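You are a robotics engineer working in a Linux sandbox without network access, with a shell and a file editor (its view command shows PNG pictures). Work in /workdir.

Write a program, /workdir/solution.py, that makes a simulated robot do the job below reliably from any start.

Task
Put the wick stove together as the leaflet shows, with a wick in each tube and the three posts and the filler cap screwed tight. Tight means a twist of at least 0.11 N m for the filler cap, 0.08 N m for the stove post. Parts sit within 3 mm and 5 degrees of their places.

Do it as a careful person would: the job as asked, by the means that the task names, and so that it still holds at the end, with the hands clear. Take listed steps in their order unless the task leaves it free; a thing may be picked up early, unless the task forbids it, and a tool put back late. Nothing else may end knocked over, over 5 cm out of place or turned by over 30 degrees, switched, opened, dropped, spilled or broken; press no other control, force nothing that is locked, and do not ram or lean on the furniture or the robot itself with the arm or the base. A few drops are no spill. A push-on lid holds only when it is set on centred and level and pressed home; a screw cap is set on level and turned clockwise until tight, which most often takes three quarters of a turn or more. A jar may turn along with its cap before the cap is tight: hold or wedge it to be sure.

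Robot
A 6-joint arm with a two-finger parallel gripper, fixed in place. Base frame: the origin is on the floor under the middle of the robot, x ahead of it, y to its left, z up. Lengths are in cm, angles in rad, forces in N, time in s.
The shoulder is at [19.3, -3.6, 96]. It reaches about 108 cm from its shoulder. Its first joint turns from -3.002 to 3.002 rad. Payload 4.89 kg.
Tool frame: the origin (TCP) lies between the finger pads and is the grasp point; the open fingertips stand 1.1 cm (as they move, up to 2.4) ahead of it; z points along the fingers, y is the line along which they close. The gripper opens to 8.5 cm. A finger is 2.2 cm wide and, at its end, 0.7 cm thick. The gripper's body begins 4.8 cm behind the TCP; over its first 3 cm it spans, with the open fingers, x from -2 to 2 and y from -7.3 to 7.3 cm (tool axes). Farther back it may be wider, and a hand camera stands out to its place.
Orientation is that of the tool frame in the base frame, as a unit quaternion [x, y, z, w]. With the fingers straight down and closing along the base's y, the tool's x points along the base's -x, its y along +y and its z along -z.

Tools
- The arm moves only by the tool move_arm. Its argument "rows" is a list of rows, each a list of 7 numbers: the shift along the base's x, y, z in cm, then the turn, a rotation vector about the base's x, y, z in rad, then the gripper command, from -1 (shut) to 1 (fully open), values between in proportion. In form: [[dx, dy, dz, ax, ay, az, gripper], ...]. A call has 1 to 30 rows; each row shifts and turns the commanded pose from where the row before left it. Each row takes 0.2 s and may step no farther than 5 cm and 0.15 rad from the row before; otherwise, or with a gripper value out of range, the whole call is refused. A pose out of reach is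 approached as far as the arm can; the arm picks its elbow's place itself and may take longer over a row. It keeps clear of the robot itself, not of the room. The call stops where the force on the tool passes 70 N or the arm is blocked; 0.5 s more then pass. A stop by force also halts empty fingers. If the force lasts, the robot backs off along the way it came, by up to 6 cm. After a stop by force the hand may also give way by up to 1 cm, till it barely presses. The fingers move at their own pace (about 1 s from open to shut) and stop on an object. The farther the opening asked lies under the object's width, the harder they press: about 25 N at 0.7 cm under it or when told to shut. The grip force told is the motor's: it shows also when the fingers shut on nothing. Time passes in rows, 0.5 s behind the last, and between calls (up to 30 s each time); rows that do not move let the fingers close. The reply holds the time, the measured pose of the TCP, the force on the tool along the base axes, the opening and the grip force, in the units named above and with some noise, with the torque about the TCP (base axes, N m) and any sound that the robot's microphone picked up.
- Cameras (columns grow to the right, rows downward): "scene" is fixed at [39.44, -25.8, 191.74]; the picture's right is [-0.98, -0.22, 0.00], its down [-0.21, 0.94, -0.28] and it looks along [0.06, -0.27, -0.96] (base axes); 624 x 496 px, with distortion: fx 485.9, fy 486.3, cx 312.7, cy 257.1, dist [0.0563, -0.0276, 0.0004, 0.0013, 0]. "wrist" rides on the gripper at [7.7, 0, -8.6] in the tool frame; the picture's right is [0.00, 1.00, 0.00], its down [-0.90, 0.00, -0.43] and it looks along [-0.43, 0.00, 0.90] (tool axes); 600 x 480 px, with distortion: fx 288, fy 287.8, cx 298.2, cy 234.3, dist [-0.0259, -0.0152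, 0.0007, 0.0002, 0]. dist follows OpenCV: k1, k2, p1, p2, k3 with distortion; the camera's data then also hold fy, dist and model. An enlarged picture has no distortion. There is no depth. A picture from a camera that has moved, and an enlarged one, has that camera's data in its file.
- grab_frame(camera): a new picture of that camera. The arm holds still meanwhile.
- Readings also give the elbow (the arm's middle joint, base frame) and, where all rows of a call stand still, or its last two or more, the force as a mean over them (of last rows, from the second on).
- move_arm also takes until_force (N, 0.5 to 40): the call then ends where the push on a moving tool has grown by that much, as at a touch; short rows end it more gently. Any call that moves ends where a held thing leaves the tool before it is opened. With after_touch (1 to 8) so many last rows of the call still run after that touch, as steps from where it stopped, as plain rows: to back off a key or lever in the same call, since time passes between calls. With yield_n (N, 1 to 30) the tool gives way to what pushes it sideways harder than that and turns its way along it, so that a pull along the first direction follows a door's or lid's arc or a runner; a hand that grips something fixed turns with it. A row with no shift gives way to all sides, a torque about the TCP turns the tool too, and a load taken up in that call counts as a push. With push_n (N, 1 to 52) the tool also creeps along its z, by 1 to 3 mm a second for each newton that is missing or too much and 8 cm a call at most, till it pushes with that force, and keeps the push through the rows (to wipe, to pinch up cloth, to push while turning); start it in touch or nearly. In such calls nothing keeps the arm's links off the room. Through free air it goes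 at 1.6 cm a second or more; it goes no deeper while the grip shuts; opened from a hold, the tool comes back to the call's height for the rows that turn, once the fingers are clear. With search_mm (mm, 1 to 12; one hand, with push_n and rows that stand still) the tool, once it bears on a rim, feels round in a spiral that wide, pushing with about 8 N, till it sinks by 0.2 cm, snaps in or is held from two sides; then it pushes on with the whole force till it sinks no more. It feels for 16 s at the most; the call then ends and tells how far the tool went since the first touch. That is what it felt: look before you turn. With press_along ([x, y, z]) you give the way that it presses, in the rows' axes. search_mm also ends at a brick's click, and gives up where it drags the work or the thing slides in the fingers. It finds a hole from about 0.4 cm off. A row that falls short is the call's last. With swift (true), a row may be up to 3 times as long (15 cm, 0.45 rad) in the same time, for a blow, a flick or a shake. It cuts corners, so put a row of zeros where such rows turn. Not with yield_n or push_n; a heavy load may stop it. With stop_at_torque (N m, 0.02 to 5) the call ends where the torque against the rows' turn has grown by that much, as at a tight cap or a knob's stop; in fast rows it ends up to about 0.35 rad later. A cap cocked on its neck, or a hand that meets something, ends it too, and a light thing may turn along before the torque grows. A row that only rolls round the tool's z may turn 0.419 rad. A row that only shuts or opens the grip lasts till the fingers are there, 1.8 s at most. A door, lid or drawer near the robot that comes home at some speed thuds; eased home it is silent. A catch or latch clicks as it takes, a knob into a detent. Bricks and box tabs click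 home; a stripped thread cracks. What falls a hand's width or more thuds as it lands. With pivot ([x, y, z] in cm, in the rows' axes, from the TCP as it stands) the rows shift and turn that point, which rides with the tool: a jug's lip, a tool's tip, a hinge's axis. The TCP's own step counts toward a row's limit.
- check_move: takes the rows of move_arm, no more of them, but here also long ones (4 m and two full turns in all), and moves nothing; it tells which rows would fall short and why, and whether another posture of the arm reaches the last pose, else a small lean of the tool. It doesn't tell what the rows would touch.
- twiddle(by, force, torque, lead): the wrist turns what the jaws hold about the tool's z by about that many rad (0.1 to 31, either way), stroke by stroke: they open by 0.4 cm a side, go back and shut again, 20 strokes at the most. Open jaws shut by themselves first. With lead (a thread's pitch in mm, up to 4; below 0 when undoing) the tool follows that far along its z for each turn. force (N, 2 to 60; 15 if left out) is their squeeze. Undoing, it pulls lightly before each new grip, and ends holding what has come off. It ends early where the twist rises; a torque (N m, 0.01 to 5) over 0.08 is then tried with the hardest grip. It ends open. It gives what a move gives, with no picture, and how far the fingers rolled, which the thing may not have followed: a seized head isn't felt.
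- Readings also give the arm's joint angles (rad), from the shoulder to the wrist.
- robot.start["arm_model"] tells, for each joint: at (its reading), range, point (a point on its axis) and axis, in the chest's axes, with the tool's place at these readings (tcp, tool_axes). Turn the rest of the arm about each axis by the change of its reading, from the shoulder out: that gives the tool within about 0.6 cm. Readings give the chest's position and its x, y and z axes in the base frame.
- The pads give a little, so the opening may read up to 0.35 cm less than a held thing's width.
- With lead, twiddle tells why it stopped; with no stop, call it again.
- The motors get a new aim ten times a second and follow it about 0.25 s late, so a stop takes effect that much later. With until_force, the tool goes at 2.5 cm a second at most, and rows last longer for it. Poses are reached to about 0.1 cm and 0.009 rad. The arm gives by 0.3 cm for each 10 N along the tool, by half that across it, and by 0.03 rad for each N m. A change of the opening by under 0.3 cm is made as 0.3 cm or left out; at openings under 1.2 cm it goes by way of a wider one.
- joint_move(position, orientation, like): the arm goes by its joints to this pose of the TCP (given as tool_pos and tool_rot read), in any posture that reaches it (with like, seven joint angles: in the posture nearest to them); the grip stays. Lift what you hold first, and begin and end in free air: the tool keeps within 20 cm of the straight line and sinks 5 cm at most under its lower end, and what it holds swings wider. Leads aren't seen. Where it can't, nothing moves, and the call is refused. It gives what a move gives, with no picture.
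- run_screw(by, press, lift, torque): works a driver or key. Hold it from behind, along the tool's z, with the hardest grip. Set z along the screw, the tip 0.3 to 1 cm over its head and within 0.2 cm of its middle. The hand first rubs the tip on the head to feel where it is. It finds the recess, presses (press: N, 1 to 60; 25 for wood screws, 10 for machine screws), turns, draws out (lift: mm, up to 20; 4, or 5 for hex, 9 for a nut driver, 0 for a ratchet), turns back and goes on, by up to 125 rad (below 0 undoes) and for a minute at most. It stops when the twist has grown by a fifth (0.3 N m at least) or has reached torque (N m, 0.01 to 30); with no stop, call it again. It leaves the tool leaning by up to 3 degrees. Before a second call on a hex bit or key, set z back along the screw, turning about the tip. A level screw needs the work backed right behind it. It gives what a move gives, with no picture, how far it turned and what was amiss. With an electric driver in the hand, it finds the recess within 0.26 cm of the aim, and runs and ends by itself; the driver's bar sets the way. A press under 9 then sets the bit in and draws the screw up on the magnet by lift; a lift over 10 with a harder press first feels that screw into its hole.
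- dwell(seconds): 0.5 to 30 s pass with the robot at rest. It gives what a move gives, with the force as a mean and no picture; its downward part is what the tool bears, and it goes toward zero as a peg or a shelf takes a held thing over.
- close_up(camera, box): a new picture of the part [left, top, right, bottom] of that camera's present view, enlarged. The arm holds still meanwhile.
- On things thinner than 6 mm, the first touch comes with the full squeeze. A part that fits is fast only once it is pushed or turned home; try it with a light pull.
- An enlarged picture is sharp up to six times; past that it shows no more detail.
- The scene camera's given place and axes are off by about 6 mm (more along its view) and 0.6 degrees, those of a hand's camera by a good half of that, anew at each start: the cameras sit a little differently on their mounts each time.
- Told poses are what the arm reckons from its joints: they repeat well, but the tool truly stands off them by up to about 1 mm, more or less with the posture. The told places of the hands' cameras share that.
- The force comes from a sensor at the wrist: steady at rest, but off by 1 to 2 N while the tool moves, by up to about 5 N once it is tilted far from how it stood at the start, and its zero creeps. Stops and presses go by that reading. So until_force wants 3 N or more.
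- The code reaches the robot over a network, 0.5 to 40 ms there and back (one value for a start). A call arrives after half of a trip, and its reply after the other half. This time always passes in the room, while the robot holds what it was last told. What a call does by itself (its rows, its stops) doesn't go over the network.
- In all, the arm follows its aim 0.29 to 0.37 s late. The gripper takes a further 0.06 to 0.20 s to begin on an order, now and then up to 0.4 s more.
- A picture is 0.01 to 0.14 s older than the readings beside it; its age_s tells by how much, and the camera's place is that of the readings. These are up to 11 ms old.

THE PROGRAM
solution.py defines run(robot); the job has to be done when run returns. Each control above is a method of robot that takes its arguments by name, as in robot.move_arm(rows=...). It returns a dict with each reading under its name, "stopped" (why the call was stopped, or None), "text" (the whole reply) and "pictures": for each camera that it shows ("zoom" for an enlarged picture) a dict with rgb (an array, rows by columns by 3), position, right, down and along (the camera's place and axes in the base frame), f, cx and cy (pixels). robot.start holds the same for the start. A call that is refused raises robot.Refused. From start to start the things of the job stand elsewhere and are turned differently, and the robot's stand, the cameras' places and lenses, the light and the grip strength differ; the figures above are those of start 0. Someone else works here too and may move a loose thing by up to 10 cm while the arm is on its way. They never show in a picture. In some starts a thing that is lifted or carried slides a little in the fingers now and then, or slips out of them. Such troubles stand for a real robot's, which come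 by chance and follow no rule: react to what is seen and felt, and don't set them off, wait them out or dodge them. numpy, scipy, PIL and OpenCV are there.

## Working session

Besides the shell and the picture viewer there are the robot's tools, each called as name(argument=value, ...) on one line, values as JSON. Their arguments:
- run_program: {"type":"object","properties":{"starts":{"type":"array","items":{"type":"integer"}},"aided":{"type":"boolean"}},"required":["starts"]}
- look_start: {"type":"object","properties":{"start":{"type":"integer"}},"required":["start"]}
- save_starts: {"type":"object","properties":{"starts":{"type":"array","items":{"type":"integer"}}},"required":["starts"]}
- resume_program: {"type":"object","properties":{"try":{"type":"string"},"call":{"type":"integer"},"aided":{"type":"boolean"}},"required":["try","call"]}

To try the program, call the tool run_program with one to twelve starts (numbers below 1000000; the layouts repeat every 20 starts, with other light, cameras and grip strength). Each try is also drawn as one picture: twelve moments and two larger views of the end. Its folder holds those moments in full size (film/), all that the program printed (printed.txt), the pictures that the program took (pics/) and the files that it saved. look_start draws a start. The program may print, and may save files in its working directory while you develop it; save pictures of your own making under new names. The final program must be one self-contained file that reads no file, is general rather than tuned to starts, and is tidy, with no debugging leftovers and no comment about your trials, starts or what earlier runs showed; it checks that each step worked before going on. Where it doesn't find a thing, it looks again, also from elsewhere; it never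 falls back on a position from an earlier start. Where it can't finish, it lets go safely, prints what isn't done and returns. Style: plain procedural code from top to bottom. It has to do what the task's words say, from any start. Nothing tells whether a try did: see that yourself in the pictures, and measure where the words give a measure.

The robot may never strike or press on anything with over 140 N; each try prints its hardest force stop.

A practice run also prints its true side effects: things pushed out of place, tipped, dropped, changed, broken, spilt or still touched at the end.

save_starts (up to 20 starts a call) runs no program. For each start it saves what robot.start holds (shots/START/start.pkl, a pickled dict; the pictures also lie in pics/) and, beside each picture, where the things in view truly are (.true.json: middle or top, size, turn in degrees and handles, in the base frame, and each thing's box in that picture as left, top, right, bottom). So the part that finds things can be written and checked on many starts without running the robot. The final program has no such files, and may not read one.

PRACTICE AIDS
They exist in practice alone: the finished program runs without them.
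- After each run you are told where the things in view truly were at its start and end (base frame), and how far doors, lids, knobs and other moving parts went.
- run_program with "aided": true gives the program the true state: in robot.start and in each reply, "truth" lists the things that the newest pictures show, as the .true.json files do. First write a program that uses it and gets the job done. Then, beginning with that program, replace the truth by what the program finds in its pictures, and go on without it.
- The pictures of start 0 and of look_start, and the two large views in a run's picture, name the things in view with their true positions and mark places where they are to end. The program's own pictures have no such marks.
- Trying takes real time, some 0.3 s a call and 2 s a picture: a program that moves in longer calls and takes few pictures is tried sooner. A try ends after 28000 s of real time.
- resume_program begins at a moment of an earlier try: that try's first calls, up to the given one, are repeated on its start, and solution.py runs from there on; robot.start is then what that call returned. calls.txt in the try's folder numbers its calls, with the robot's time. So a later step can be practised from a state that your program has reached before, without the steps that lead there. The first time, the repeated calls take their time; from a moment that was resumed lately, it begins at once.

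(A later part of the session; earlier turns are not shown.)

```bash
cd /workdir/dev; cat p1_arm.py p2_vision.py
```

```text
"""Assembles the wick stove in the order of its leaflet.

Lengths are in cm, angles in rad. A pose is a pair (position, rotation matrix).
"""
from types import SimpleNamespace

import cv2
import numpy as np
from scipy.spatial.transform import Rotation

# ---------------------------------------------------------------- poses

UP = np.array([0.0, 0.0, 1.0])
ORIGIN = (np.zeros(3), np.eye(3))
FINGERS_DOWN = np.diag([-1.0, 1.0, -1.0])


def turn(vector):
    return Rotation.from_rotvec(vector).as_matrix()


def turn_between(start, end):
    return Rotation.from_matrix(end @ start.T).as_rotvec()


def spin(angle):
    return turn(angle * UP)


def ray(angle):
    return np.array([np.cos(angle), np.sin(angle), 0.0])


def wrap(angle, period=2 * np.pi):
    return (angle + period / 2) % period - period / 2


def bearing(vector):
    return np.arctan2(vector[1], vector[0])


def flat_distance(a, b):
    return np.linalg.norm((np.asarray(a) - np.asarray(b))[..., :2], axis=-1)


def chain(a, b):
    return a[0] + a[1] @ b[0], a[1] @ b[1]


def invert(pose):
    return -pose[1].T @ pose[0], pose[1].T


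def carry(pose, points):
    return pose[0] + np.asarray(points) @ pose[1].T


def shifted(pose, shift):
    return pose[0] + shift, pose[1]


def tilt_of(pose):
    return np.arccos(np.clip(pose[1][2, 2], -1, 1))


def hand_turn(heading, lean=0.0):
    """Fingers down, camera facing along heading; lean swings the fingers that way."""
    return spin(heading) @ FINGERS_DOWN @ turn([0.0, -lean, 0.0])


def heading_of(rotation):
    return bearing(rotation[:, 1]) - np.pi / 2


# ---------------------------------------------------------------- the arm

FULL_OPENING = 8.5
BASE_AXIS = np.array([6.0, 0.0, 96.0])
SIDE_OFFSET = 13.4
ARM_LENGTH = 81.7
WRIST_LINK, HAND_LENGTH = 10.0, 24.2
ROLL_RANGE = 2.9

# Mount: the hand camera's told pose on the tool; lens: its true pose, seen from the told one.
# Bias: what brings the tool's readings in line with the camera's.
arm = SimpleNamespace(robot=None, reply=None, pose=None, on=None, grip=1.0,
                      mount=None, lens=ORIGIN, bias=ORIGIN, optics=None)


class Trouble(Exception):
    """A step did not work out."""


def tip_length(opening):
    """How far the fingertips stand ahead of the TCP."""
    return 5.7 * np.sqrt(1 - (opening / 11.4 - 0.103) ** 2) - 3.27


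def arm_heading(position):
    """The hand's heading at which the last joint is in the middle of its range."""
    out = position - BASE_AXIS
    return bearing(out) - np.arcsin(SIDE_OFFSET / max(np.hypot(*out[:2]), 20.0))


def roll_of(pose):
    return wrap(heading_of(pose[1]) - arm_heading(pose[0]))


def wrist_points(pose):
    """Where the two outer wrist joints lie for this pose of the TCP."""
    outer = pose[0] - HAND_LENGTH * pose[1][:, 2]
    side = ray(arm_heading(outer) + np.pi / 2)
    link = np.cross(pose[1][:, 2], side)
    inner = outer - WRIST_LINK * link / np.linalg.norm(link)
    return outer, inner, side


def reachable(pose, spare=1.0):
    _, inner, side = wrist_points(pose)
    stretch = np.linalg.norm(inner - SIDE_OFFSET * side - BASE_AXIS)
    return 25 < stretch < ARM_LENGTH - spare and abs(roll_of(pose)) < ROLL_RANGE


def read_pose(reply):
    return np.array(reply["tool_pos"], float), Rotation.from_quat(reply["tool_rot"]).as_matrix()


def take_reply(reply):
    position, rotation = read_pose(reply)
    arm.reply, arm.pose = reply, (position + arm.bias[0], arm.bias[1] @ rotation)
    return reply


def send(rows, **options):
    """Runs the rows; tells why they were stopped, if they were."""
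    rows = [[float(x) for x in row] for row in rows]
    for first in range(0, len(rows), 30):
        if take_reply(arm.robot.move_arm(rows=rows[first:first + 30], **options))["stopped"]:
            break
    return arm.reply["stopped"]


def rows_through(poses, step):
    """Rows from the present pose through the given ones, turning the way the wrist can."""
    rows, last = [], arm.pose
    for goal in poses:
        first = last
        headings = [arm_heading(p[0]) + roll_of(p) for p in (first, goal)]
        leans = [spin(-h) @ p[1] for h, p in zip(headings, (first, goal))]
        swing = turn_between(*leans)
        angle = np.hypot(headings[1] - headings[0], np.linalg.norm(swing))
        count = int(max(np.linalg.norm(goal[0] - first[0]) / step, angle / 0.14)) + 1
        for part in np.arange(1, count + 1) / count:
            pose = (first[0] + part * (goal[0] - first[0]),
                    spin(headings[0] + part * (headings[1] - headings[0]))
                    @ turn(part * swing) @ leans[0])
            rows.append([*(pose[0] - last[0]), *turn_between(last[1], pose[1]), arm.grip])
            last = pose
    return rows


def move(*poses, step=4.5, **options):
    return send(rows_through(poses, step), **options)


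def settle(pose):
    """Trims away what is left between the hand and a pose that it has just gone to."""
    for _ in range(3):
        if (np.linalg.norm(pose[0] - arm.pose[0]) < 0.06
                and np.linalg.norm(turn_between(arm.pose[1], pose[1])) < 0.007):
            break
        move(pose)


def set_opening(opening):
    arm.grip = float(np.clip(2 * opening / FULL_OPENING - 1, -1, 1))
    send([[0, 0, 0, 0, 0, 0, arm.grip]])
    return arm.reply["width"]


def wrench():
    """Force and torque on the tool at rest."""
    take_reply(arm.robot.dwell(seconds=0.5))
    return np.array(arm.reply["ft_force"]), np.array(arm.reply["wrist_torque"])


# ---------------------------------------------------------------- shapes
# A shape has solids, which hide what lies behind them, and edges to look for in pictures.


def barrel(radius, low, high, bore=0.0, at=(0.0, 0.0)):
    return SimpleNamespace(round=True, radius=radius, bore=bore, low=low, high=high,
                           at=np.array([at[0], at[1], 0.0]))


def brick(low, high, angle=0.0):
    return SimpleNamespace(round=False, low=np.array(low, float), high=np.array(high, float),
                           axes=spin(angle))


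def hoop(radius, z, at=(0.0, 0.0)):
    """Points and tangents of a level circle."""
    count = int(np.clip(30 * radius, 20, 100))
    angles = (np.arange(count) + 0.5) * 2 * np.pi / count
    cos, sin, zero = np.cos(angles), np.sin(angles), np.zeros(count)
    return np.stack([at[0] + radius * cos, at[1] + radius * sin, z + zero, -sin, cos, zero], 1)


def line(start, end, count=12):
    along = np.subtract(end, start)
    points = start + np.outer((np.arange(count) + 0.5) / count, along)
    return np.hstack([points, np.tile(along / np.linalg.norm(along), (count, 1))])


def shape(solids, edges, flanks=()):
    """Flanks are barrels whose two outlines count as edges, too."""
    return SimpleNamespace(solids=list(solids), edges=np.vstack(edges), flanks=list(flanks))


def slab_span(start, along, low, high):
    """The part of each segment that lies between two planes."""
    along = np.where(np.abs(along) < 1e-9, 1e-9, along)
    a, b = (low - start) / along, (high - start) / along
    return np.minimum(a, b), np.maximum(a, b)


def hidden(points, eye, solids, shrink=0.02):
    """Tells for each point whether a solid stands between it and the eye."""
    blocked = np.zeros(len(points), bool)
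    for solid in solids:
        if solid.round:
            start, along = points - solid.at, eye - points
            enter, leave = slab_span(start[:, 2], along[:, 2], solid.low + shrink, solid.high - shrink)
            enter, leave = np.maximum(enter, 0), np.minimum(leave, 1)
            start, along = start[:, :2], along[:, :2]
            closest = -(start * along).sum(1) / ((along * along).sum(1) + 1e-9)
            near, first, last = (np.linalg.norm(start + t[:, None] * along, axis=1)
                                 for t in (np.clip(closest, enter, leave), enter, leave))
            blocked |= ((enter < leave) & (near < solid.radius - shrink)
                        & (np.maximum(first, last) > solid.bore + shrink * (solid.bore > 0)))
        else:
            enter, leave = slab_span(points @ solid.axes, (eye - points) @ solid.axes,
                                     solid.low + shrink, solid.high - shrink)
            blocked |= np.maximum(enter.max(1), 0) < np.minimum(leave.min(1), 1)
    return blocked


def distances(points, solids):
    """How far each point lies from the nearest of the solids."""
    nearest = np.full(points.shape[:-1], np.inf)
    for solid in solids:
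        if solid.round:
            out = flat_distance(points, solid.at)
            gaps = np.stack([np.maximum(out - solid.radius, solid.bore - out),
                             np.maximum(points[..., 2] - solid.high, solid.low - points[..., 2])], -1)
        else:
            gaps = np.maximum(points @ solid.axes - solid.high, solid.low - points @ solid.axes)
        nearest = np.minimum(nearest, np.linalg.norm(np.maximum(gaps, 0), axis=-1))
    return nearest


def hand_solids(opening):
    """Fingers, links and palm in the tool frame."""
    half, tip = opening / 2, tip_length(opening)
    solids = [brick((-3.2, -4.0, -14), (3.2, 4.0, -6.5))]
    for angle in (0, np.pi):
        solids.append(brick((-1.2, half - 0.04, tip - 4.0), (1.2, half + 1.35, tip + 0.08), angle))
        solids.append(brick((-2.0, 0.6 * half, -9.0), (2.0, half + 3.4, tip - 4.4), angle))
    return solids


def outline(view, form, pose):
    """The edge points of a shape that the view can see, and their tangents, in its own frame."""
    eye = carry(invert(pose), view.pose[0])
    edges = [form.edges]
    for flank in form.flanks:
        distance = flat_distance(eye, flank.at)
        if distance > 1.5 * flank.radius:
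            for side in (-1, 1):
                angle = bearing(eye - flank.at) + side * np.arccos(flank.radius / distance)
                foot = flank.at + flank.radius * ray(angle)
                count = int(np.clip(5 * (flank.high - flank.low), 6, 30))
                edges.append(line(foot + flank.low * UP, foot + flank.high * UP, count))
    edges = np.vstack(edges)
    edges = edges[~hidden(edges[:, :3], eye, form.solids)]
    points = carry(pose, edges[:, :3])
    keep = in_view(view, points, 4)
    for place, solids in view.blockers:
        back = invert(place)
        keep &= ~hidden(carry(back, points), carry(back, view.pose[0]), solids)
    return edges[keep, :3], edges[keep, 3:]


# ---------------------------------------------------------------- pictures


def make_view(picture):
    axes = np.array([picture["right"], picture["down"], picture["along"]], float).T
    told = (np.array(picture["position"], float), Rotation.from_matrix(axes).as_matrix())
    rgb = np.asarray(picture["rgb"], np.float32)
    smooth, level = cv2.GaussianBlur(rgb, (0, 0), 0.8), cv2.GaussianBlur(rgb, (0, 0), 4) + 15
    slopes = [cv2.Sobel(smooth, -1, *order) / (8 * level) for order in ((1, 0), (0, 1))]
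    return SimpleNamespace(
        rgb=rgb, slopes=slopes, told=told, pose=told, blockers=[], masks=None,
        free=np.ones(rgb.shape[:2], np.float32),
        focal=np.array([picture["f"], picture.get("fy", picture["f"])]),
        centre=np.array([picture["cx"], picture["cy"]]), dist=picture.get("dist"))


def project(view, points):
    local = (points - view.pose[0]) @ view.pose[1]
    flat = local[..., :2] / np.maximum(local[..., 2:], 1e-3)
    if view.dist is not None:
        k1, k2, p1, p2 = view.dist[:4]
        x, y = np.clip(flat[..., 0], -9, 9), np.clip(flat[..., 1], -9, 9)
        r2 = np.minimum(x * x + y * y, 2.2)
        scale = 1 + k1 * r2 + k2 * r2 * r2
        flat = np.stack([x * scale + 2 * p1 * x * y + p2 * (r2 + 2 * x * x),
                         y * scale + 2 * p2 * x * y + p1 * (r2 + 2 * y * y)], -1)
    return flat * view.focal + view.centre


def in_view(view, points, margin=0):
    pixels = project(view, points)
    return ((pixels >= margin) & (pixels <= np.array(view.rgb.shape[1::-1]) - 1 - margin)).all(-1)


def pixel_size(view, point):
    return (point - view.pose[0]) @ view.pose[1][:, 2] / view.focal[0]


def sample(image, pixels):
    """The image at an array of pixel places with two leading axes."""
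    return cv2.remap(image, pixels.astype(np.float32), None, cv2.INTER_LINEAR)


def normals_in(view, points, tangents):
    along = project(view, points + 0.01 * tangents) - project(view, points)
    along /= np.linalg.norm(along, axis=-1, keepdims=True) + 1e-9
    return np.stack([along[..., 1], -along[..., 0]], -1)


def edge_field(gx, gy, soft=0.06):
    """Edge direction as a doubled angle, with a length that saturates with the contrast."""
    xx, xy, yy = (gx * gx).sum(-1), (gx * gy).sum(-1), (gy * gy).sum(-1)
    strength = np.sqrt(xx + yy) + 1e-6
    return np.dstack([xx - yy, 2 * xy]) / (strength * (strength + soft))[..., None]


# ---------------------------------------------------------------- fitting shapes to pictures


def sweep(views, form, poses, shifts, step):
    """The best of the poses, each tried at all the shifts, which lie a step apart."""
    scores = np.zeros((len(poses), len(shifts)))
    for view in views:
        blur = max(0.4 * step / pixel_size(view, poses[0][0]), 0.5)
        field = cv2.GaussianBlur(edge_field(*view.slopes), (0, 0), blur)
        for score, pose in zip(scores, poses):
            points, tangents = outline(view, form, pose)
            if len(points) < 10:
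                continue
            every = len(points) // 350 + 1
            points = carry(pose, points[::every])
            nx, ny = normals_in(view, points, tangents[::every] @ pose[1].T).T
            seen = sample(field, project(view, points + shifts[:, None]))
            score += (seen[..., 0] * (nx * nx - ny * ny) + seen[..., 1] * 2 * nx * ny).mean(1)
    best, shift = np.unravel_index(scores.argmax(), scores.shape)
    return shifted(poses[best], shifts[shift])


def grid(step, *spans):
    """Shifts on a lattice that reaches out to each of the given vectors, either way."""
    shifts = np.zeros((1, 3))
    for span in spans:
        count = int(np.ceil(np.linalg.norm(span) / step))
        offsets = np.outer(np.linspace(-1, 1, 2 * count + 1), span)
        shifts = (shifts[:, None] + offsets).reshape(-1, 3)
    return shifts


def match_edges(view, form, pose, reach):
    """For each visible edge point: the nearest clear edge in the picture, and a weight."""
    local, tangents = outline(view, form, pose)
    if len(local) == 0:
        return local, np.zeros((0, 2)), np.zeros((0, 2)), np.zeros(0)
    points = carry(pose, local)
    pixels, normals = project(view, points), normals_in(view, points, tangents @ pose[1].T)
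    along = normals[:, ::-1] * (-1, 1)
    offsets = np.arange(-reach - 1, reach + 1.01, 0.5)
    probes = pixels[:, None] + offsets[:, None] * normals[:, None]
    gx, gy = (sum(sample(slope, probes + k * along[:, None]) for k in (-1.5, 0, 1.5)) / 3
              for slope in view.slopes)
    across, lengthwise = (np.linalg.norm(gx * d[:, :1, None] + gy * d[:, 1:, None], axis=2)
                          for d in (normals, along))
    before, middle, after = across[:, :-2], across[:, 1:-1], across[:, 2:]
    peak = (middle >= before) & (middle > after) & (lengthwise[:, 1:-1] < 0.6 * middle)
    clarity = peak * np.clip(middle - 0.015, 0, None) / (middle + 0.04)
    best = (clarity * np.exp(-(offsets[1:-1] / reach) ** 2)).argmax(1)
    before, middle, after, weight = (a[np.arange(len(best)), best] for a in (before, middle, after, clarity))
    offset = offsets[best + 1] + np.clip(0.25 * (after - before) / (2 * middle - before - after + 1e-9), -0.5, 0.5)
    return local, pixels + offset[:, None] * normals, normals, weight


def solve(misses, weights, values, spreads, scale):
    """Robust least squares; each value is drawn toward zero according to its spread."""
    values, free = values.copy(), np.flatnonzero(spreads)
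    for _ in range(4):
        miss = misses(values)
        slope = np.stack([(misses(values + 1e-4 * np.eye(len(values))[k]) - miss) / 1e-4 for k in free], 1)
        trust = weights / (1 + (miss / scale) ** 2) ** 2
        pull = 1 / spreads[free] ** 2
        values[free] -= np.linalg.solve(slope.T @ (trust[:, None] * slope) + np.diag(pull),
                                        slope.T @ (trust * miss) + pull * values[free])
    return values


def refine(views, form, pose, spreads, axes=np.eye(3), reach=5.0, pivot=None):
    """Fits the pose to the edges. Spreads: how far it may shift and turn about the axes.

    Returns the pose and the share of its visible edges that the pictures bear out.
    """
    pivot = pose[0] if pivot is None else pivot

    def posed(values):
        swing = turn(axes @ values[3:])
        return pivot + swing @ (pose[0] - pivot) + axes @ values[:3], swing @ pose[1]

    def misses(values):
        place = posed(values)
        return np.concatenate([((project(view, carry(place, local)) - found) * normals).sum(1)
                               for view, (local, found, normals, _) in zip(views, matches)])

    values = np.zeros(6)
    close = max(1.2, 0.025 / pixel_size(views[0], pose[0]))
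    for width in (reach * close / 1.2, 2.5 * close, 2 * close, 1.7 * close):
        matches = [match_edges(view, form, posed(values), width) for view in views]
        weights = np.concatenate([match[3] for match in matches])
        if len(weights) < 15:
            return pose, 0.0
        values = solve(misses, weights, values, np.asarray(spreads, float), 0.6 * width)
    return posed(values), float(np.mean((np.abs(misses(values)) < close) & (weights > 0.15)))
```

```bash
cd /workdir/dev; cat p3_parts.py p4_find.py p5_look.py
```

```text
# ---------------------------------------------------------------- the parts
# Each part has its origin in the middle of its underside.

TUBES = [3.7 * ray(np.pi / 8 + k * np.pi / 4) for k in range(8)]
STUDS = [8.21 * ray(np.pi / 3 + k * 2 * np.pi / 3) for k in range(3)]
NECK = np.array([8.0, 0.0, 0.0])
TANK_TOP, WASHER_TOP, NECK_TOP, STUD_TOP, BOSS_TOP, TUBE_TOP = 6.0, 6.3, 7.4, 7.5, 8.0, 9.2
PLATE_HOLES = [3.7 * ray(k * np.pi / 4) for k in range(8)]
PLATE_FLOOR = 0.4
FINS = [k * 2 * np.pi / 3 for k in range(3)]
SHOULDER = 13.5
BLOCK_FLOOR = 0.5


def tank_shape():
    solids = [barrel(9.9, 0, 5.7), barrel(2.39, 6, BOSS_TOP), barrel(1.05, 6, NECK_TOP, 0.76, NECK)]
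    edges = [hoop(2.39, 7.96), hoop(1.6, WASHER_TOP, NECK),
             hoop(1.05, NECK_TOP, NECK), hoop(0.76, NECK_TOP, NECK)]
    for at in TUBES:
        solids.append(barrel(0.565, 6, TUBE_TOP, 0.395, at))
        edges += [hoop(0.565, TUBE_TOP, at), hoop(0.395, TUBE_TOP, at)]
    for at in STUDS:
        solids.append(barrel(0.27, 6, 7.3, at=at))
        edges.append(hoop(0.9, WASHER_TOP, at))
    return shape(solids, edges)


def plate_shape():
    solids = [barrel(6.05, 0, 0.9, 5.85), barrel(6.05, 0, 0.4), barrel(4.92, 0, 0.8, 4.75),
              barrel(2.62, 0, 0.8), barrel(2.4, 0, 1.1), barrel(1.17, 0, 2.72)]
    circles = [(6.05, 0), (6.05, 0.9), (5.85, 0.9), (5.85, 0.4), (4.92, 0.8), (4.92, 0.4), (4.75, 0.8),
               (4.75, 0.4), (2.62, 0.4), (2.62, 0.8), (2.4, 1.1), (1.17, 2.72)]
    return shape(solids, [hoop(*c) for c in circles] + [hoop(0.63, 0.4, at) for at in PLATE_HOLES])


def ring_shape():
    solids = [barrel(9.72, 0, 0.35, 6.61)]
    edges = [hoop(radius, z) for radius in (9.72, 6.61) for z in (0, 0.35)]
    for angle in FINS:
        solids.append(brick((4.65, -0.38, 0.35), (9.65, 0.38, 2.35), angle))
        corners = np.array([[4.65, -0.38, 2.35], [9.65, -0.38, 2.35], [9.65, 0.38, 2.35], [4.65, 0.38, 2.35]])
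        corners = corners @ spin(angle).T
        edges += [line(corners[k - 1], corners[k], (4, 24)[k % 2]) for k in range(4)]
        edges.append(hoop(0.39, 0.35, 8.21 * ray(angle + np.pi / 3)))
    return shape(solids, edges)


def sleeve_shape(radius, bore, height):
    wall = barrel(radius, 0, height, bore)
    return shape([wall], [hoop(radius, height), hoop(bore, height), hoop(radius, 0), hoop(bore, 0)], [wall])


def cap_shape():
    body = barrel(1.475, 0, 1.52)
    return shape([body], [hoop(1.475, 0), hoop(1.475, 1.52)], [barrel(1.475, 0.2, 1.3)])


def spreader_shape():
    return shape([barrel(3.2, 0.8, 1.1), barrel(0.85, 1.1, 2.85)],
                 [hoop(3.2, 0.8), hoop(3.2, 1.1), hoop(0.9, 1.4), hoop(0.85, 2.85)], [barrel(0.9, 1.5, 2.7)])


def wick_shape():
    body = barrel(0.365, 0.35, 5.25)
    return shape([body, barrel(0.235, 0, 5.6)], [hoop(0.235, 5.6), hoop(0.235, 0), hoop(0.365, 0.35)], [body])


def post_shape():
    body, pin = barrel(0.735, 0, SHOULDER), barrel(0.3, SHOULDER, 14.3)
    return shape([body, pin], [hoop(0.735, 0), hoop(0.735, SHOULDER), hoop(0.3, SHOULDER), hoop(0.12, 14.8)],
                 [body, pin])


def block_shape(length, width, height, slots, bore):
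    corners = np.array([[1, 1, 0], [-1, 1, 0], [-1, -1, 0], [1, -1, 0]]) * (length / 2, width / 2, 0)
    edges = [line(corners[k - 1] + z * UP, corners[k] + z * UP, 30) for k in range(4) for z in (0, height)]
    return shape([brick(corners[2], corners[0] + height * UP)], edges + [hoop(bore, height, at) for at in slots])


def kind(name, form, radius, height, period=0.0, marks=(), grip=None):
    """Period: the turn after which the part looks the same (0 for a round one).

    Marks: what tells it from afar, as (colour or "edge", height, inner radius, outer radius, weight).
    """
    return SimpleNamespace(name=name, form=form, radius=radius, height=height, period=period,
                           marks=marks, grip=grip)


def pinch(tips, width, opening, aside=0.0):
    """Fingertips at that height, round something that wide, that far off the part's axis."""
    return SimpleNamespace(tips=tips, width=width, opening=opening, aside=aside)


WICK_SLOTS = [np.array([x, y, BLOCK_FLOOR]) for x in (-5.4, -1.8, 1.8, 5.4) for y in (-1.9, 1.9)]
POST_SLOTS = [np.array([x, 0.0, BLOCK_FLOOR]) for x in (-5.0, 0.0, 5.0)]

TANK = kind("tank", tank_shape(), 10.2, TUBE_TOP, 2 * np.pi,
            [("green", 5.8, 6.5, 9.5, 1), ("green", 5.8, 12.5, 14, -0.7)])
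CAP = kind("filler cap", cap_shape(), 1.5, 1.55, 0,
           [("red", 1.2, 0, 1.3, 1), ("red", 1.2, 2.4, 4, -1.5), ("yellow", 1.2, 2.4, 4, -1.5)],
           pinch(0.45, 2.96, 4.6))
PLATE = kind("burner plate", plate_shape(), 6.05, 2.8, np.pi / 4,
             [("edge", 0.6, 5.9, 6.2, 0.7), ("dark", 0.6, 0, 5.6, 0.6), ("dark", 0.6, 7.2, 8.2, -0.5),
              ("green", 0.6, 0, 5.6, -1)],
             pinch(1.35, 2.35, 4.2))
WICK = kind("wick", wick_shape(), 0.37, 5.6, grip=pinch(4.2, 0.75, 2.0))
NARROW = kind("narrow chimney", sleeve_shape(2.86, 2.69, 7.0), 2.86, 7.0, 0,
              [("edge", 7, 2.6, 2.95, 0.8), ("dark", 7, 0, 2.5, 0.6), ("dark", 3.5, 5, 6.5, -0.6),
               ("green", 7, 0, 2.5, -1)],
              pinch(4.4, 5.7, 7.6))
SPREADER = kind("flame spreader", spreader_shape(), 3.2, 3.0, 0,
                [("yellow", 1.1, 0, 3.0, 1), ("yellow", 1.1, 4.2, 6, -1.5)],
                pinch(1.6, 1.8, 3.6))
MIDDLE = kind("middle chimney", sleeve_shape(4.66, 4.48, 8.8), 4.66, 8.8, 0,
              [("edge", 8.8, 4.35, 4.8, 1.1), ("dark", 8.8, 0, 4, 0.3), ("green", 8.8, 0, 4, -1)],
              pinch(7.5, 0.3, 2.0, 4.5))
JACKET = kind("green jacket", sleeve_shape(5.755, 5.59, 10.6), 5.76, 10.6, 0,
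              [("edge", 10.6, 5.45, 5.9, 0.8), ("green", 10.6, 4.6, 5.7, 0.7), ("green", 5, 10, 12, -0.7)],
              pinch(9.0, 0.28, 2.0, 5.62))
POST = kind("post", post_shape(), 0.74, 14.8, grip=pinch(12.2, 1.47, 3.0))
RING = kind("pan ring", ring_shape(), 9.72, 2.4, 2 * np.pi / 3,
            [("dark", 0.3, 7, 9.3, 1), ("dark", 0.3, 0, 4.2, -0.5), ("dark", 0.3, 10.8, 12, -0.5)],
            pinch(0.6, 5.0, 6.8, 7.15))
WICK_BLOCK = kind("wick block", block_shape(14.6, 7.6, 2.55, WICK_SLOTS, 0.45), 8.2, 6.1, np.pi,
                  [("wood", 2.6, 0, 3.4, 0.5), ("wood", 2.6, 3.4, 7, 1.0), ("wood", 2.6, 9.5, 11.5, -2)])
POST_BLOCK = kind("post block", block_shape(14.0, 5.0, 2.8, POST_SLOTS, 0.87), 7.4, 15.3, np.pi,
                  [("wood", 2.8, 0, 2.4, 0.6), ("wood", 2.8, 3.5, 6.8, 1.5), ("wood", 2.8, 9, 11, -3)])


# ---------------------------------------------------------------- spotting parts from afar

CELL = 0.5


def soft_step(value, low, high):
    return np.clip((value - low) / (high - low), 0, 1)


def colour_masks(view):
    """How much each pixel looks like each colour; most of any view is grey."""
    logs = np.log(cv2.GaussianBlur(view.rgb, (0, 0), 0.8) + 8)
    light = logs.mean(2)
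    lit = light > np.percentile(light, 35)
    red, green, blue = np.moveaxis(logs - np.median((logs - light[..., None])[lit], axis=0), 2, 0)
    dim = np.median(light[lit]) - light
    return {
        "green": soft_step(green - red, 0.15, 0.4) * soft_step(green - blue, 0.08, 0.2),
        "red": soft_step(red - green, 0.7, 1.0),
        "yellow": soft_step(green - blue, 0.4, 0.7) * soft_step(red - green, 0.0, 0.1) * soft_step(red - green, 0.7, 0.5),
        "wood": soft_step(red - green, 0.08, 0.16) * soft_step(red - blue, 0.7, 0.5) * soft_step(dim, 1.2, 0.9),
        "dark": soft_step(dim, 0.35, 0.75) * soft_step(np.abs(red - green), 0.35, 0.2),
        "bare": soft_step(np.ptp([red, green, blue], axis=0), 0.2, 0.12) * soft_step(dim, 0.8, 0.6)
        * soft_step(dim, -0.3, -0.2)}


def annulus(inner, outer, twist=0):
    """A mean over a ring of cells; with a twist of 2 it answers to edges that run round it."""
    count = int(outer / CELL) + 1
    x, y = np.meshgrid(*[np.arange(-count, count + 1) * CELL] * 2)
    band = soft_step(np.hypot(x, y), inner - CELL, inner) * soft_step(np.hypot(x, y), outer + CELL, outer)
    return band * np.exp(1j * twist * np.arctan2(y, x)) / band.sum()


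def spot(views, thing, table, middle, span):
    """The likeliest places of a part within span of middle, best first."""
    offsets = np.arange(-span - 14, span + 14.01, CELL)
    x, y = np.meshgrid(middle[0] + offsets, middle[1] + offsets)
    score = np.zeros(x.shape)
    for kind, height, inner, outer, weight in thing.marks:
        points = np.dstack([x, y, np.full(x.shape, table + height)])
        total, count = np.zeros(x.shape), np.zeros(x.shape)
        for view in views:
            view.masks = view.masks or colour_masks(view)
            pixels = project(view, points)
            free = sample(view.free, pixels)
            if kind == "edge":
                flat = np.log(sample(cv2.GaussianBlur(view.rgb, (0, 0), 0.8), pixels) + 8)
                field = edge_field(*(cv2.Sobel(flat, -1, *order) / 8 for order in ((1, 0), (0, 1))), 0.1)
                kernel = annulus(inner, outer, 2)
                total += cv2.filter2D(field[..., 0] * free, -1, kernel.real)
                total += cv2.filter2D(field[..., 1] * free, -1, kernel.imag)
            else:
                total += cv2.filter2D(sample(view.masks[kind], pixels) * free, -1, annulus(inner, outer).real)
            count += cv2.filter2D(free, -1, annulus(inner, outer).real)
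        score += weight * total / np.maximum(count, 0.7)
    score[np.hypot(x - middle[0], y - middle[1]) > span] = -1
    places = []
    for _ in range(4):
        best = np.unravel_index(score.argmax(), score.shape)
        places.append((np.array([x[best], y[best], table]), score[best]))
        score[np.hypot(x - x[best], y - y[best]) < thing.radius + 2] = -1
    return places


# ---------------------------------------------------------------- what stands where
# A piece stands on the bench (on is None), on another piece, or is held by the arm.

USUAL_BENCH_HEIGHT = 73.0

bench = SimpleNamespace(height=USUAL_BENCH_HEIGHT, middle=None, pieces=[], overviews=[], tank=None)


def add_piece(its_kind, on=None, pose=None):
    bench.pieces.append(SimpleNamespace(kind=its_kind, on=on, pose=pose))
    return bench.pieces[-1]


def is_known(piece):
    return piece.pose is not None and (piece.on is None or is_known(piece.on))


def pose_of(piece):
    return piece.pose if piece.on is None else chain(pose_of(piece.on), piece.pose)


def put(piece, pose, on):
    piece.on, piece.pose = on, pose if on is None else chain(invert(pose_of(on)), pose)


def riders(piece):
    return [other for other in bench.pieces if other.on is piece]


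def others(piece):
    return [other for other in bench.pieces
            if other is not piece and other.on is not piece and is_known(other)]


def loaded_form(piece):
    """The shape of a piece together with what stands on it."""
    def moved(barrels, place):
        return [barrel(b.radius, b.low + place[0][2], b.high + place[0][2], b.bore, carry(place, b.at))
                for b in barrels if b.round]

    form = piece.kind.form
    solids, edges, flanks = list(form.solids), [form.edges], list(form.flanks)
    for rider in riders(piece):
        place, form = rider.pose, rider.kind.form
        solids += moved(form.solids, place)
        flanks += moved(form.flanks, place)
        edges.append(np.hstack([carry(place, form.edges[:, :3]), form.edges[:, 3:] @ place[1].T]))
    return shape(solids, edges, flanks)


def bounds(piece, margin):
    """Points round a piece and what stands on it."""
    points = [carry(pose_of(piece), hoop(piece.kind.radius + margin, z)[:, :3])
              for z in (-margin / 2, piece.kind.height + margin / 2)]
    return np.vstack(points + [bounds(rider, margin) for rider in riders(piece)])


# ---------------------------------------------------------------- looking


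def look(around=None):
    """A picture from the hand's camera, enlarged to the given points if there are any."""
    size = np.array(arm.optics.rgb.shape[1::-1])
    if around is None:
        view = make_view(arm.robot.grab_frame(camera="wrist")["pictures"]["wrist"])
    else:
        arm.optics.pose = chain(chain(arm.pose, arm.mount), arm.lens)
        pixels = np.clip(project(arm.optics, around), 0, size)
        half = size / 2 * np.clip(np.max(np.ptp(pixels, axis=0) / size), 1 / 6, 0.99)
        middle = np.clip((pixels.min(0) + pixels.max(0)) / 2, half, size - 1 - half)
        box = [float(x) for x in (*(middle - half), *(middle + half))]
        view = make_view(arm.robot.close_up(camera="wrist", box=box)["pictures"]["zoom"])
    arm.pose, view.read = chain(view.told, invert(arm.mount)), read_pose(arm.reply)
    arm.bias = (arm.bias[0] + 0.3 * (arm.pose[0] - view.read[0] - arm.bias[0]),
                turn(0.3 * turn_between(arm.bias[1] @ view.read[1], arm.pose[1])) @ arm.bias[1])
    view.pose, view.hand = chain(view.told, arm.lens), (arm.pose, hand_solids(arm.reply["width"]))
    if around is None:
        coarse = np.dstack(np.meshgrid(*[np.arange(2, length, 4.0) for length in size]))
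        rays = np.dstack([(coarse - view.centre) / view.focal, np.ones(coarse.shape[:2])])
        covered = hidden(carry(arm.mount, 40 * rays.reshape(-1, 3)), arm.mount[0], view.hand[1])
        covered = cv2.dilate(covered.reshape(coarse.shape[:2]).astype(np.float32), np.ones((5, 5)))
        view.free = cv2.resize(1 - covered, tuple(size))
    return view


def prepare(views, piece, place):
    """Tells the views what may hide a piece at that place, and gives its shape."""
    near = [(pose_of(other), other.kind.form.solids) for other in others(piece)
            if flat_distance(pose_of(other)[0], place) < 25]
    for view in views:
        view.blockers = [view.hand] + near
    return loaded_form(piece)


def fit_standing(piece, views, pose, slack, swing=0.0):
    """Fits a piece that stands on the bench within slack of a pose, turned by swing at most."""
    form, step = prepare(views, piece, pose[0]), np.clip(slack / 6, 0.1, 0.3)
    swing = min(swing, piece.kind.period / 2)
    angles = np.linspace(-swing, swing, 2 * int(swing * piece.kind.radius / (1.5 * step)) + 1)
    poses = [(pose[0], spin(angle - angles.mean()) @ pose[1]) for angle in angles]
    pose = sweep(views, form, poses, grid(step, slack * ray(0), slack * ray(np.pi / 2)), step)
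    return refine(views, form, pose, (0.3, 0.3, 0, 0, 0, 0.05 * bool(piece.kind.period)))


def identify(piece, views, middle, span):
    """Looks for a piece in wide views within span of middle, and notes where it is."""
    piece.on = piece.pose = None
    fits = []
    for place, score in spot(views, piece.kind, bench.height, middle, span):
        taken = any(other.on is None and flat_distance(other.pose[0], place) < 0.6 * other.kind.radius
                    and other.kind is not RING for other in others(piece))
        showing = [view for view in views if sample(view.free, project(view, place[None, None]))[0, 0] > 0.5]
        if score > 0.3 and showing and not taken:
            pose, quality = fit_standing(piece, showing, (place, np.eye(3)), 2.0, np.pi)
            fits.append((score + quality, quality, pose))
    if fits and max(fit[0] for fit in fits) > 0.9:
        piece.pose = max(fits, key=lambda fit: fit[0])[2]
    return piece.pose is not None


def sight(piece):
    """Measures a piece on the bench from where the hand is, also if it has been moved nearby."""
    for _ in range(2):
        pose, quality = fit_standing(piece, [look(bounds(piece, 1.2))], piece.pose, 0.9, 0.08)
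        if quality > 0.45:
            piece.pose = pose
            return True
        if not identify(piece, [look()], piece.pose[0], 14):
            break
    return False


def look_around(swings, distance):
    """Wide views of the bench from high up, at these bearings from the middle of the work."""
    views, out = [], bench.middle - BASE_AXIS
    for swing in swings:
        heading = bearing(out) + swing
        place = BASE_AXIS + np.clip(np.hypot(*out[:2]) - 4, 52, 68) * distance * ray(heading)
        arm.grip = 1.0
        travel(within_reach((place, hand_turn(heading, 0.1)), bench.height + 46))
        views.append(look())
    return views


def search(piece):
    """Looks for a piece from one set of viewpoints after the other."""
    for swings, distance in (((0.4, 0, -0.4), 1.0), ((-0.7, -0.2, 0.25, 0.7), 1.12), ((1.2, 0.1, -1.2), 0.8)):
        if identify(piece, look_around(swings, distance), bench.middle, 70):
            return
    raise Trouble(f"the {piece.kind.name} is not to be seen")


def viewpoint(point, distance, roll, lean=0.0):
    """The pose of the hand whose camera has the point straight ahead."""
    rotation = hand_turn(arm_heading(point) + roll, lean)
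    return point - rotation @ (arm.mount[0] + distance * arm.mount[1][:, 2]), rotation


def calibrate():
    """Looks at the tank from all sides to learn how the camera sits and how high the bench is."""
    tank, views = bench.tank, []
    for distance, roll, lean in ((32, 0.3, -0.4), (23, 1.9, 0), (32, 1.0, 0.25), (22, 0.2, 0),
                                 (24, -0.6, 0.4), (23, -1.8, 0), (30, -1.2, -0.4), (21, -0.2, -0.25)):
        hand = viewpoint(tank.pose[0] + BOSS_TOP * UP, distance, roll, lean)
        if reachable(hand):
            move(hand) if views else travel(hand)
            settle(hand)
            view = look(bounds(tank, 0.5))
            pose, _ = fit_standing(tank, [view], tank.pose, 1.0)
            view.tank, quality = refine([view], TANK.form, pose, (1, 1, 1, 0.01, 0.01, 0.05))
            if quality > 0.7 and all(flat_distance(view.tank[0], v.tank[0]) < 1.6 for v in views):
                views.append(view)
            else:
                return False
    if len(views) < 5:
        return False
    matches = [match_edges(view, TANK.form, view.tank, 2.5) for view in views]

    def misses(values):
        pose = (views[0].tank[0] + values[6:9], spin(values[9]) @ tank.pose[1])
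        found = []
        for view, (local, pixels, normals, _) in zip(views, matches):
            view.pose = chain(view.told, (values[:3], turn(values[3:6])))
            found.append(((project(view, carry(pose, local)) - pixels) * normals).sum(1))
        return np.concatenate(found)

    values, weights = np.zeros(10), np.concatenate([match[3] for match in matches])
    for scale in (50, 5, 1.5):
        values = solve(misses, weights, values, np.array([0.4] * 3 + [0.008] * 3 + [2, 2, 2, 0.1]), scale)
    if np.median(np.abs(misses(values))) > 1.0:
        return False
    arm.lens = (values[:3], turn(values[3:6]))
    tank.pose = (views[0].tank[0] + values[6:9], spin(values[9]) @ tank.pose[1])
    bench.height = tank.pose[0][2]
    offsets = np.linalg.lstsq(np.vstack([np.hstack([view.read[1], np.eye(3)]) for view in views]),
                              np.concatenate([view.told[0] - view.read[0] for view in views]), rcond=None)[0]
    turns = Rotation.from_matrix([view.read[1].T @ view.told[1] for view in views])
    arm.mount, arm.bias = (offsets[:3], turns.mean().as_matrix()), (offsets[3:], np.eye(3))
    take_reply(arm.reply)
    return True


def survey(robot):
    """Finds the tank, calibrates on it, and notes where the other things lie."""
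    scene = make_view(robot.start["pictures"]["scene"])
    eye, along = scene.pose[0], scene.pose[1][:, 2]
    bench.middle = eye + along * (bench.height - eye[2]) / along[2]
    place, score = spot([scene], TANK, bench.height, bench.middle, 60)[0]
    if score > 0.6:
        bench.middle = place
    bench.overviews = look_around((0.5, 0, -0.5), 1.0)
    identify(bench.tank, bench.overviews, bench.middle, 70)
    for attempt in range(4):
        if attempt or not is_known(bench.tank):
            search(bench.tank)
        if calibrate():
            break
    else:
        raise Trouble("the tank could not be measured")
    bench.middle = bench.tank.pose[0]
    for view in bench.overviews:
        view.pose = chain(view.told, arm.lens)
        view.bare = cv2.erode(view.masks["bare"] * view.free, np.ones((9, 9)))
    for piece in bench.pieces:
        if piece.on is None and piece is not bench.tank:
            identify(piece, bench.overviews, bench.middle, 65)
```

```bash
cd /workdir/dev; cat p6_hand.py p7_steps.py dbg.py ec.py
```

```text
# ---------------------------------------------------------------- getting about

HOVER = 7.0


def within_reach(pose, height):
    """The pose at that height, drawn in toward the robot as far as its reach asks."""
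    place = np.array([*pose[0][:2], height])
    inward = -ray(bearing(place - BASE_AXIS))
    for pull in range(40):
        if reachable((place + pull * inward, pose[1])):
            return place + pull * inward, pose[1]
    return place, pose[1]


def travel(goal):
    """Goes up, over whatever stands on the way, and down to the goal."""
    held = riders(arm)
    height = bench.height + 30
    if held:
        path = np.linspace(pose_of(held[0])[0], chain(goal, held[0].pose)[0], 20)
        tops = [bounds(other, 0)[:, 2].max() for other in others(held[0])
                if flat_distance(path, pose_of(other)[0]).min() < other.kind.radius + held[0].kind.radius + 8]
        height = max(tops + [bench.height + 11]) + 3.5 + arm.pose[0][2] - bounds(held[0], 0)[:, 2].min()
    rise, fall = ([within_reach(end, z) for z in np.arange(height, end[0][2] + 0.5, -4.0)]
                  for end in (arm.pose, goal))
    if rise and move(*rise[::-1]) or move(*fall[:1] or [goal]) or fall and move(*fall[1:], goal):
        raise Trouble("the arm met something on its way")
    if np.linalg.norm(arm.pose[0] - goal[0]) > 1.0:
        move(goal)


def hand_points(hand, opening):
    """Points on the fingers, palm, camera and wrist, and the room that each takes up."""
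    half, tip = opening / 2, tip_length(opening)
    corners = [(1.1, half + 0.7, tip), (1.1, half + 1.3, tip - 0.7), (1.1, half + 1.3, tip - 2.2),
               (1.6, half + 2.2, tip - 3.8), (2, half + 3.4, -4.8), (2, half + 3.4, -7.8), (3, 3, -5.5), (4, 4, -11)]
    points = [(a * x, b * y, z) for x, y, z in corners for a in (-1, 0, 1) for b in (-1, 1)]
    points += [(x, y, z) for x in (5.5, 8, 10.5) for y in (-2.5, 0, 2.5) for z in (-7, -11)]
    outer, inner, side = wrist_points(hand)
    housings = [outer, inner, inner - 0.5 * SIDE_OFFSET * side, inner - SIDE_OFFSET * side]
    return np.vstack([carry(hand, points), housings]), np.r_[np.zeros(len(points)), [7.0] * len(housings)]


def crowding(hands, opening, piece):
    """For each pose of the hand: how near it comes to other things, on the way down to it."""
    points = np.array([hand_points(hand, opening)[0] for hand in hands])
    gaps = np.full(points.shape[:2], np.inf)
    for other in others(piece):
        local = carry(invert(pose_of(other)), points)
        gaps = np.minimum(gaps, distances(local, other.kind.form.solids))
    gaps -= hand_points(hands[0], opening)[1]
    bare = np.max([sample(view.bare, project(view, points)) for view in bench.overviews], axis=0)
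    return 4 * np.clip(1.5 - gaps.min(1), 0, None) ** 2 + 8 * (1 - bare).mean(1)


# ---------------------------------------------------------------- picking up


def plan_grasp(piece):
    """The grasp with most room and least lean, as the pose of the hand."""
    grip, pose = piece.kind.grip, pose_of(piece)
    if piece.kind is RING:
        headings = [(bearing(pose[1][:, 0]) + fin - side * np.pi / 2, side) for fin in FINS for side in (-1, 1)]
    else:
        headings = [(bearing(pose[0] - BASE_AXIS) + k * np.pi / 12, side)
                    for k in range(-9, 10) for side in ((-1, 1) if grip.aside else (0,))]
    hands, costs = [], []
    for heading, side in headings:
        for lean in np.arange(0, 0.8, 0.1):
            rotation = hand_turn(heading, lean)
            tips = pose[0] + side * grip.aside * rotation[:, 1] + (grip.tips + 1.1 * np.sin(lean)) * UP
            tips += 0.5 * np.sin(lean) * ray(heading)
            hand = (tips - tip_length(grip.width) * rotation[:, 2], rotation)
            if reachable(hand) and reachable(shifted(hand, HOVER * UP)):
                hands.append(hand)
                costs.append(4 * lean + 0.3 * abs(roll_of(hand) - 0.2) ** 2)
                break
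    if not hands:
        raise Trouble(f"the {piece.kind.name} is out of reach")
    return hands[np.argmin(costs + crowding(hands, grip.opening, piece))]


def pad_point(piece):
    """The middle of the patch by which the piece is held."""
    return carry(arm.pose, (tip_length(piece.kind.grip.width) - 0.7) * UP)


def check_hold(piece):
    """Measures how the piece sits in the fingers; tells whether it is there at all."""
    view, axes, pivot = look(bounds(piece, 0.8)), arm.pose[1], pad_point(piece)
    pose, spreads = pose_of(piece), (0.1, 0.05, 0.05, 0.01, 0.02, 0.02)
    form = prepare([view], piece, pose[0])
    fits = [refine([view], form, pose, spreads, axes, 6.0, pivot)]
    if fits[0][1] < 0.6:
        swings = [turn(angle * axes[:, 1]) for angle in np.arange(-0.3, 0.31, 0.02)]
        poses = [(pivot + swing @ (pose[0] - pivot), swing @ pose[1]) for swing in swings]
        shifts = grid(0.1, 0.6 * axes[:, 0], 0.15 * axes[:, 1], 0.9 * UP) - 0.5 * UP
        fits.append(refine([view], form, sweep([view], form, poses, shifts, 0.1), spreads, axes, 6.0, pivot))
    pose, quality = max(fits, key=lambda fit: fit[1])
    if quality > 0.35:
        put(piece, pose, arm)
    return quality > 0.35


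def pick_up(piece):
    stand, grip = piece.on or piece, piece.kind.grip
    for _ in range(6):
        if not is_known(stand):
            search(stand)
        grasp = plan_grasp(piece)
        before = pose_of(piece)
        arm.grip = 2 * grip.opening / FULL_OPENING - 1
        travel(shifted(grasp, HOVER * UP))
        if not sight(stand) or flat_distance(before[0], pose_of(piece)[0]) > 2.0:
            continue
        grasp = chain(pose_of(piece), chain(invert(before), grasp))
        move(shifted(grasp, 0.6 * HOVER * UP))
        if move(grasp, step=0.5, until_force=6):
            move(shifted(arm.pose, HOVER * UP))
            continue
        settle(grasp)
        if abs(set_opening(0) - grip.width) < min(0.45, 0.7 * grip.width):
            where, on = piece.pose, piece.on
            put(piece, pose_of(piece), arm)
            piece.pose[0][1] += np.sign(piece.pose[0][1]) * grip.aside - piece.pose[0][1]
            if check_hold(piece):
                move(shifted(arm.pose, 4 * UP), step=1.0)
                return
            piece.pose, piece.on = where, on
        set_opening(grip.opening)
        move(shifted(arm.pose, HOVER * UP))
    raise Trouble(f"the {piece.kind.name} could not be picked up")


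# ---------------------------------------------------------------- setting down


def hand_for(piece, seat, lift=0.0):
    """The pose of the hand that has the piece that far above its seat on the tank."""
    return shifted(chain(chain(bench.tank.pose, seat), invert(piece.pose)), lift * UP)


def best_turn(piece, seat):
    """The seat, turned to the one of its like positions that suits the hand best."""
    step = piece.kind.period or np.pi / 12
    seats = [(seat[0], spin(angle) @ seat[1]) for angle in np.arange(0, 2 * np.pi - 0.01, step)]
    seats = [s for s in seats if reachable(hand_for(piece, s)) and reachable(hand_for(piece, s, 12))]
    if not seats:
        raise Trouble("the tank is out of reach")
    hands = [hand_for(piece, s) for s in seats]
    costs = [0.3 * abs(roll_of(hand) - 0.2) ** 2 for hand in hands]
    return seats[np.argmin(costs + crowding(hands, piece.kind.grip.width + 1, piece))]


def track_tank(around):
    """Measures the tank and what is on it, from a picture enlarged to the given points."""
    tank, view = bench.tank, look(around)
    form = prepare([view], tank, tank.pose[0])
    pose, quality = refine([view], form, tank.pose, (0.1, 0.1, 0.02, 0, 0, 0.005), reach=7.0)
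    if quality > 0.45:
        tank.pose = pose
    return quality > 0.45


def line_up(piece, seat, lift):
    """Brings the piece to hang that far above its seat."""
    for _ in range(2):
        move(hand_for(piece, seat, lift), step=1.5)
        check_hold(piece)
        track_tank(carry(chain(bench.tank.pose, seat), hoop(piece.kind.radius + 4, 1)[:, :3]))
        if np.linalg.norm(hand_for(piece, seat, lift)[0] - arm.pose[0]) < 0.15:
            break


def gap_under(piece, seat):
    return (pose_of(piece)[0] - chain(bench.tank.pose, seat)[0])[2]


def let_go(piece, on):
    set_opening(max(piece.kind.grip.width + 0.8, 1.4))
    put(piece, pose_of(piece), on)
    move(shifted(arm.pose, 4 * UP), step=1.0)


# ---------------------------------------------------------------- the job


def lay_out():
    bench.tank = add_piece(TANK)
    for its_kind in (CAP, SPREADER, JACKET, RING, PLATE, MIDDLE, NARROW):
        add_piece(its_kind)
    for block_kind, its_kind, slots in ((WICK_BLOCK, WICK, WICK_SLOTS), (POST_BLOCK, POST, POST_SLOTS)):
        block = add_piece(block_kind)
        for slot in slots:
            add_piece(its_kind, block, (slot, np.eye(3)))


def wake(robot):
    arm.robot, arm.optics = robot, make_view(robot.start["pictures"]["wrist"])
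    take_reply(robot.start)
    arm.mount = chain(invert(arm.pose), arm.optics.told)


def of_kind(its_kind):
    return [piece for piece in bench.pieces if piece.kind is its_kind]


# ======== development harness
import pickle,os,time,sys,traceback
np.set_printoptions(suppress=True,precision=3,linewidth=200)
D=SimpleNamespace(n=0,log=open('log.txt','w'),k=0,pics=True,t0=time.time(),last=None)
def note(*a):
    print(f'[{D.n}]',*a,file=D.log,flush=True)
class Proxy:
    def __init__(s,r): s.r=r; s.start=r.start; s.Refused=r.Refused
    def __getattr__(s,name):
        def f(**k):
            D.n+=1; r=getattr(s.r,name)(**k)
            if r.get('truth'): D.truth=r['truth']
            if name not in('grab_frame','close_up'):
                kk={a:b for a,b in k.items() if a!='rows'}
                if kk or r['stopped'] or 'heard' in r['text'] or 'sound' in r['text']:
                    t=r['text']; extra=[l for l in t.split('\n') if not l.startswith(('clock','tool_','ft_','wrist_','width','finger_','joint','elbow','chest'))]
                    note(' ',name,kk,len(k.get('rows',[])),'z %.2f'%r['tool_pos'][2],'F',r['ft_force'],'T',r['wrist_torque'],'w',r['width'],' '.join(extra)[:400])
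            return r
        return f
def overlay(v,form,pose,label):
    im=(v.rgb[...,::-1]*1.25).clip(0,255).astype(np.uint8).copy()
    P,_=outline(v,form,pose)
    if len(P):
        for u in project(v,carry(pose,P)): cv2.circle(im,tuple(int(x) for x in np.round(u*16)),14,(255,0,255),-1,cv2.LINE_AA,4)
    cv2.putText(im,label,(5,20),0,.65,(0,255,255),2); return im
_prepare=prepare
def prepare(views,piece,place):
    D.last=piece; return _prepare(views,piece,place)
_refine=refine
def refine(views,form,pose,spreads,axes=np.eye(3),reach=5.0,pivot=None):
    p,q=_refine(views,form,pose,spreads,axes,reach,pivot); who=sys._getframe(1).f_code.co_name; D.k+=1
    name=D.last.kind.name if D.last else ''
    note(f'  fit#{D.k} {who} {name} q={q:.2f} n={sum(len(outline(v,form,p)[0]) for v in views)}',p[0],'d',axes.T@(p[0]-pose[0]),axes.T@turn_between(pose[1],p[1]),'tilt %.3f'%tilt_of(p))
    if D.pics:
        os.makedirs('fits',exist_ok=True); cv2.imwrite(f'fits/{D.k:03d}.jpg',overlay(views[0],form,p,f'{D.k} [{D.n}] {who} {name} {q:.2f}'))
    return p,q
KINDS={k.name:k for k in (TANK,CAP,PLATE,WICK,NARROW,SPREADER,MIDDLE,JACKET,POST,RING,WICK_BLOCK,POST_BLOCK)}
def save_state(tag,extra=None):
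    idx=lambda o:None if o is None else 'arm' if o is arm else [i for i,p in enumerate(bench.pieces) if p is o][0]
    P=[{**vars(p),'kind':p.kind.name,'on':idx(p.on)} for p in bench.pieces]
    if not os.path.exists('over.pkl'): pickle.dump([SimpleNamespace(**{k:(np.zeros((480,600,1),bool) if k=='rgb' else x) for k,x in vars(v).items() if k in('rgb','pose','told','focal','centre','dist','bare')}) for v in bench.overviews],open('over.pkl','wb'))
    o=arm.optics; o=SimpleNamespace(rgb=np.zeros((480,600,1),bool),focal=o.focal,centre=o.centre,dist=o.dist,pose=o.pose)
    pickle.dump(dict(P=P,n=D.n,bench={k:v for k,v in vars(bench).items() if k not in('pieces','overviews','tank')},arm={**{k:v for k,v in vars(arm).items() if k not in('robot','optics','reply')},'optics':o,'reply':{k:v for k,v in arm.reply.items() if k!='pictures'}},extra=extra),open(f'state_{tag}.pkl','wb'))
    note('STATE',tag,'call',D.n,'t %.0f'%arm.reply['clock'],'real %.0f'%(time.time()-D.t0))
def load_state(robot,run_,tag):
    S=pickle.load(open(f'/workdir/runs/{run_}/state_{tag}.pkl','rb'))
    bench.overviews=pickle.load(open(f'/workdir/runs/{run_}/over.pkl','rb')); vars(bench).update(S['bench']); vars(arm).update(S['arm']); arm.robot=robot
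    bench.pieces[:]=[SimpleNamespace(**{**p,'kind':KINDS[p['kind']]}) for p in S['P']]
    for p in bench.pieces: p.on=None if p.on is None else arm if p.on=='arm' else bench.pieces[p.on]
    bench.tank=bench.pieces[0]; D.n=S['n']
    return S['extra']
def truth(name):
    look(); take_reply(arm.robot.dwell(seconds=.5))
    return [(t['centre'],t['foot_top_z'],t['tilt'],t['yaw']) for t in getattr(D,'truth',[]) if name in t['name']]
def lower(piece,seat,entry,off=0,stop=-.3):
    move(shifted(hand_for(piece,seat,entry+.3),off),step=.5); note('miss',hand_for(piece,seat,entry+.3)[0]-arm.pose[0],turn_between(arm.pose[1],hand_for(piece,seat)[1]))
    move(shifted(hand_for(piece,seat,stop),off),step=.1 if entry<2 else .15,until_force=4); note('gap',gap_under(piece,seat),'miss',hand_for(piece,seat)[0]-arm.pose[0],turn_between(arm.pose[1],hand_for(piece,seat)[1]))
def inspect(p):
    move(shifted(arm.pose,4*UP)); v=look(bounds(p,1)); f=prepare([v],p,pose_of(p)[0])
    pose,q=refine([v],f,pose_of(p),(.1,.1,.1,.02,.02,.01)); put(p,pose,bench.tank); note('local',p.pose[0],tilt_of(p.pose))
```

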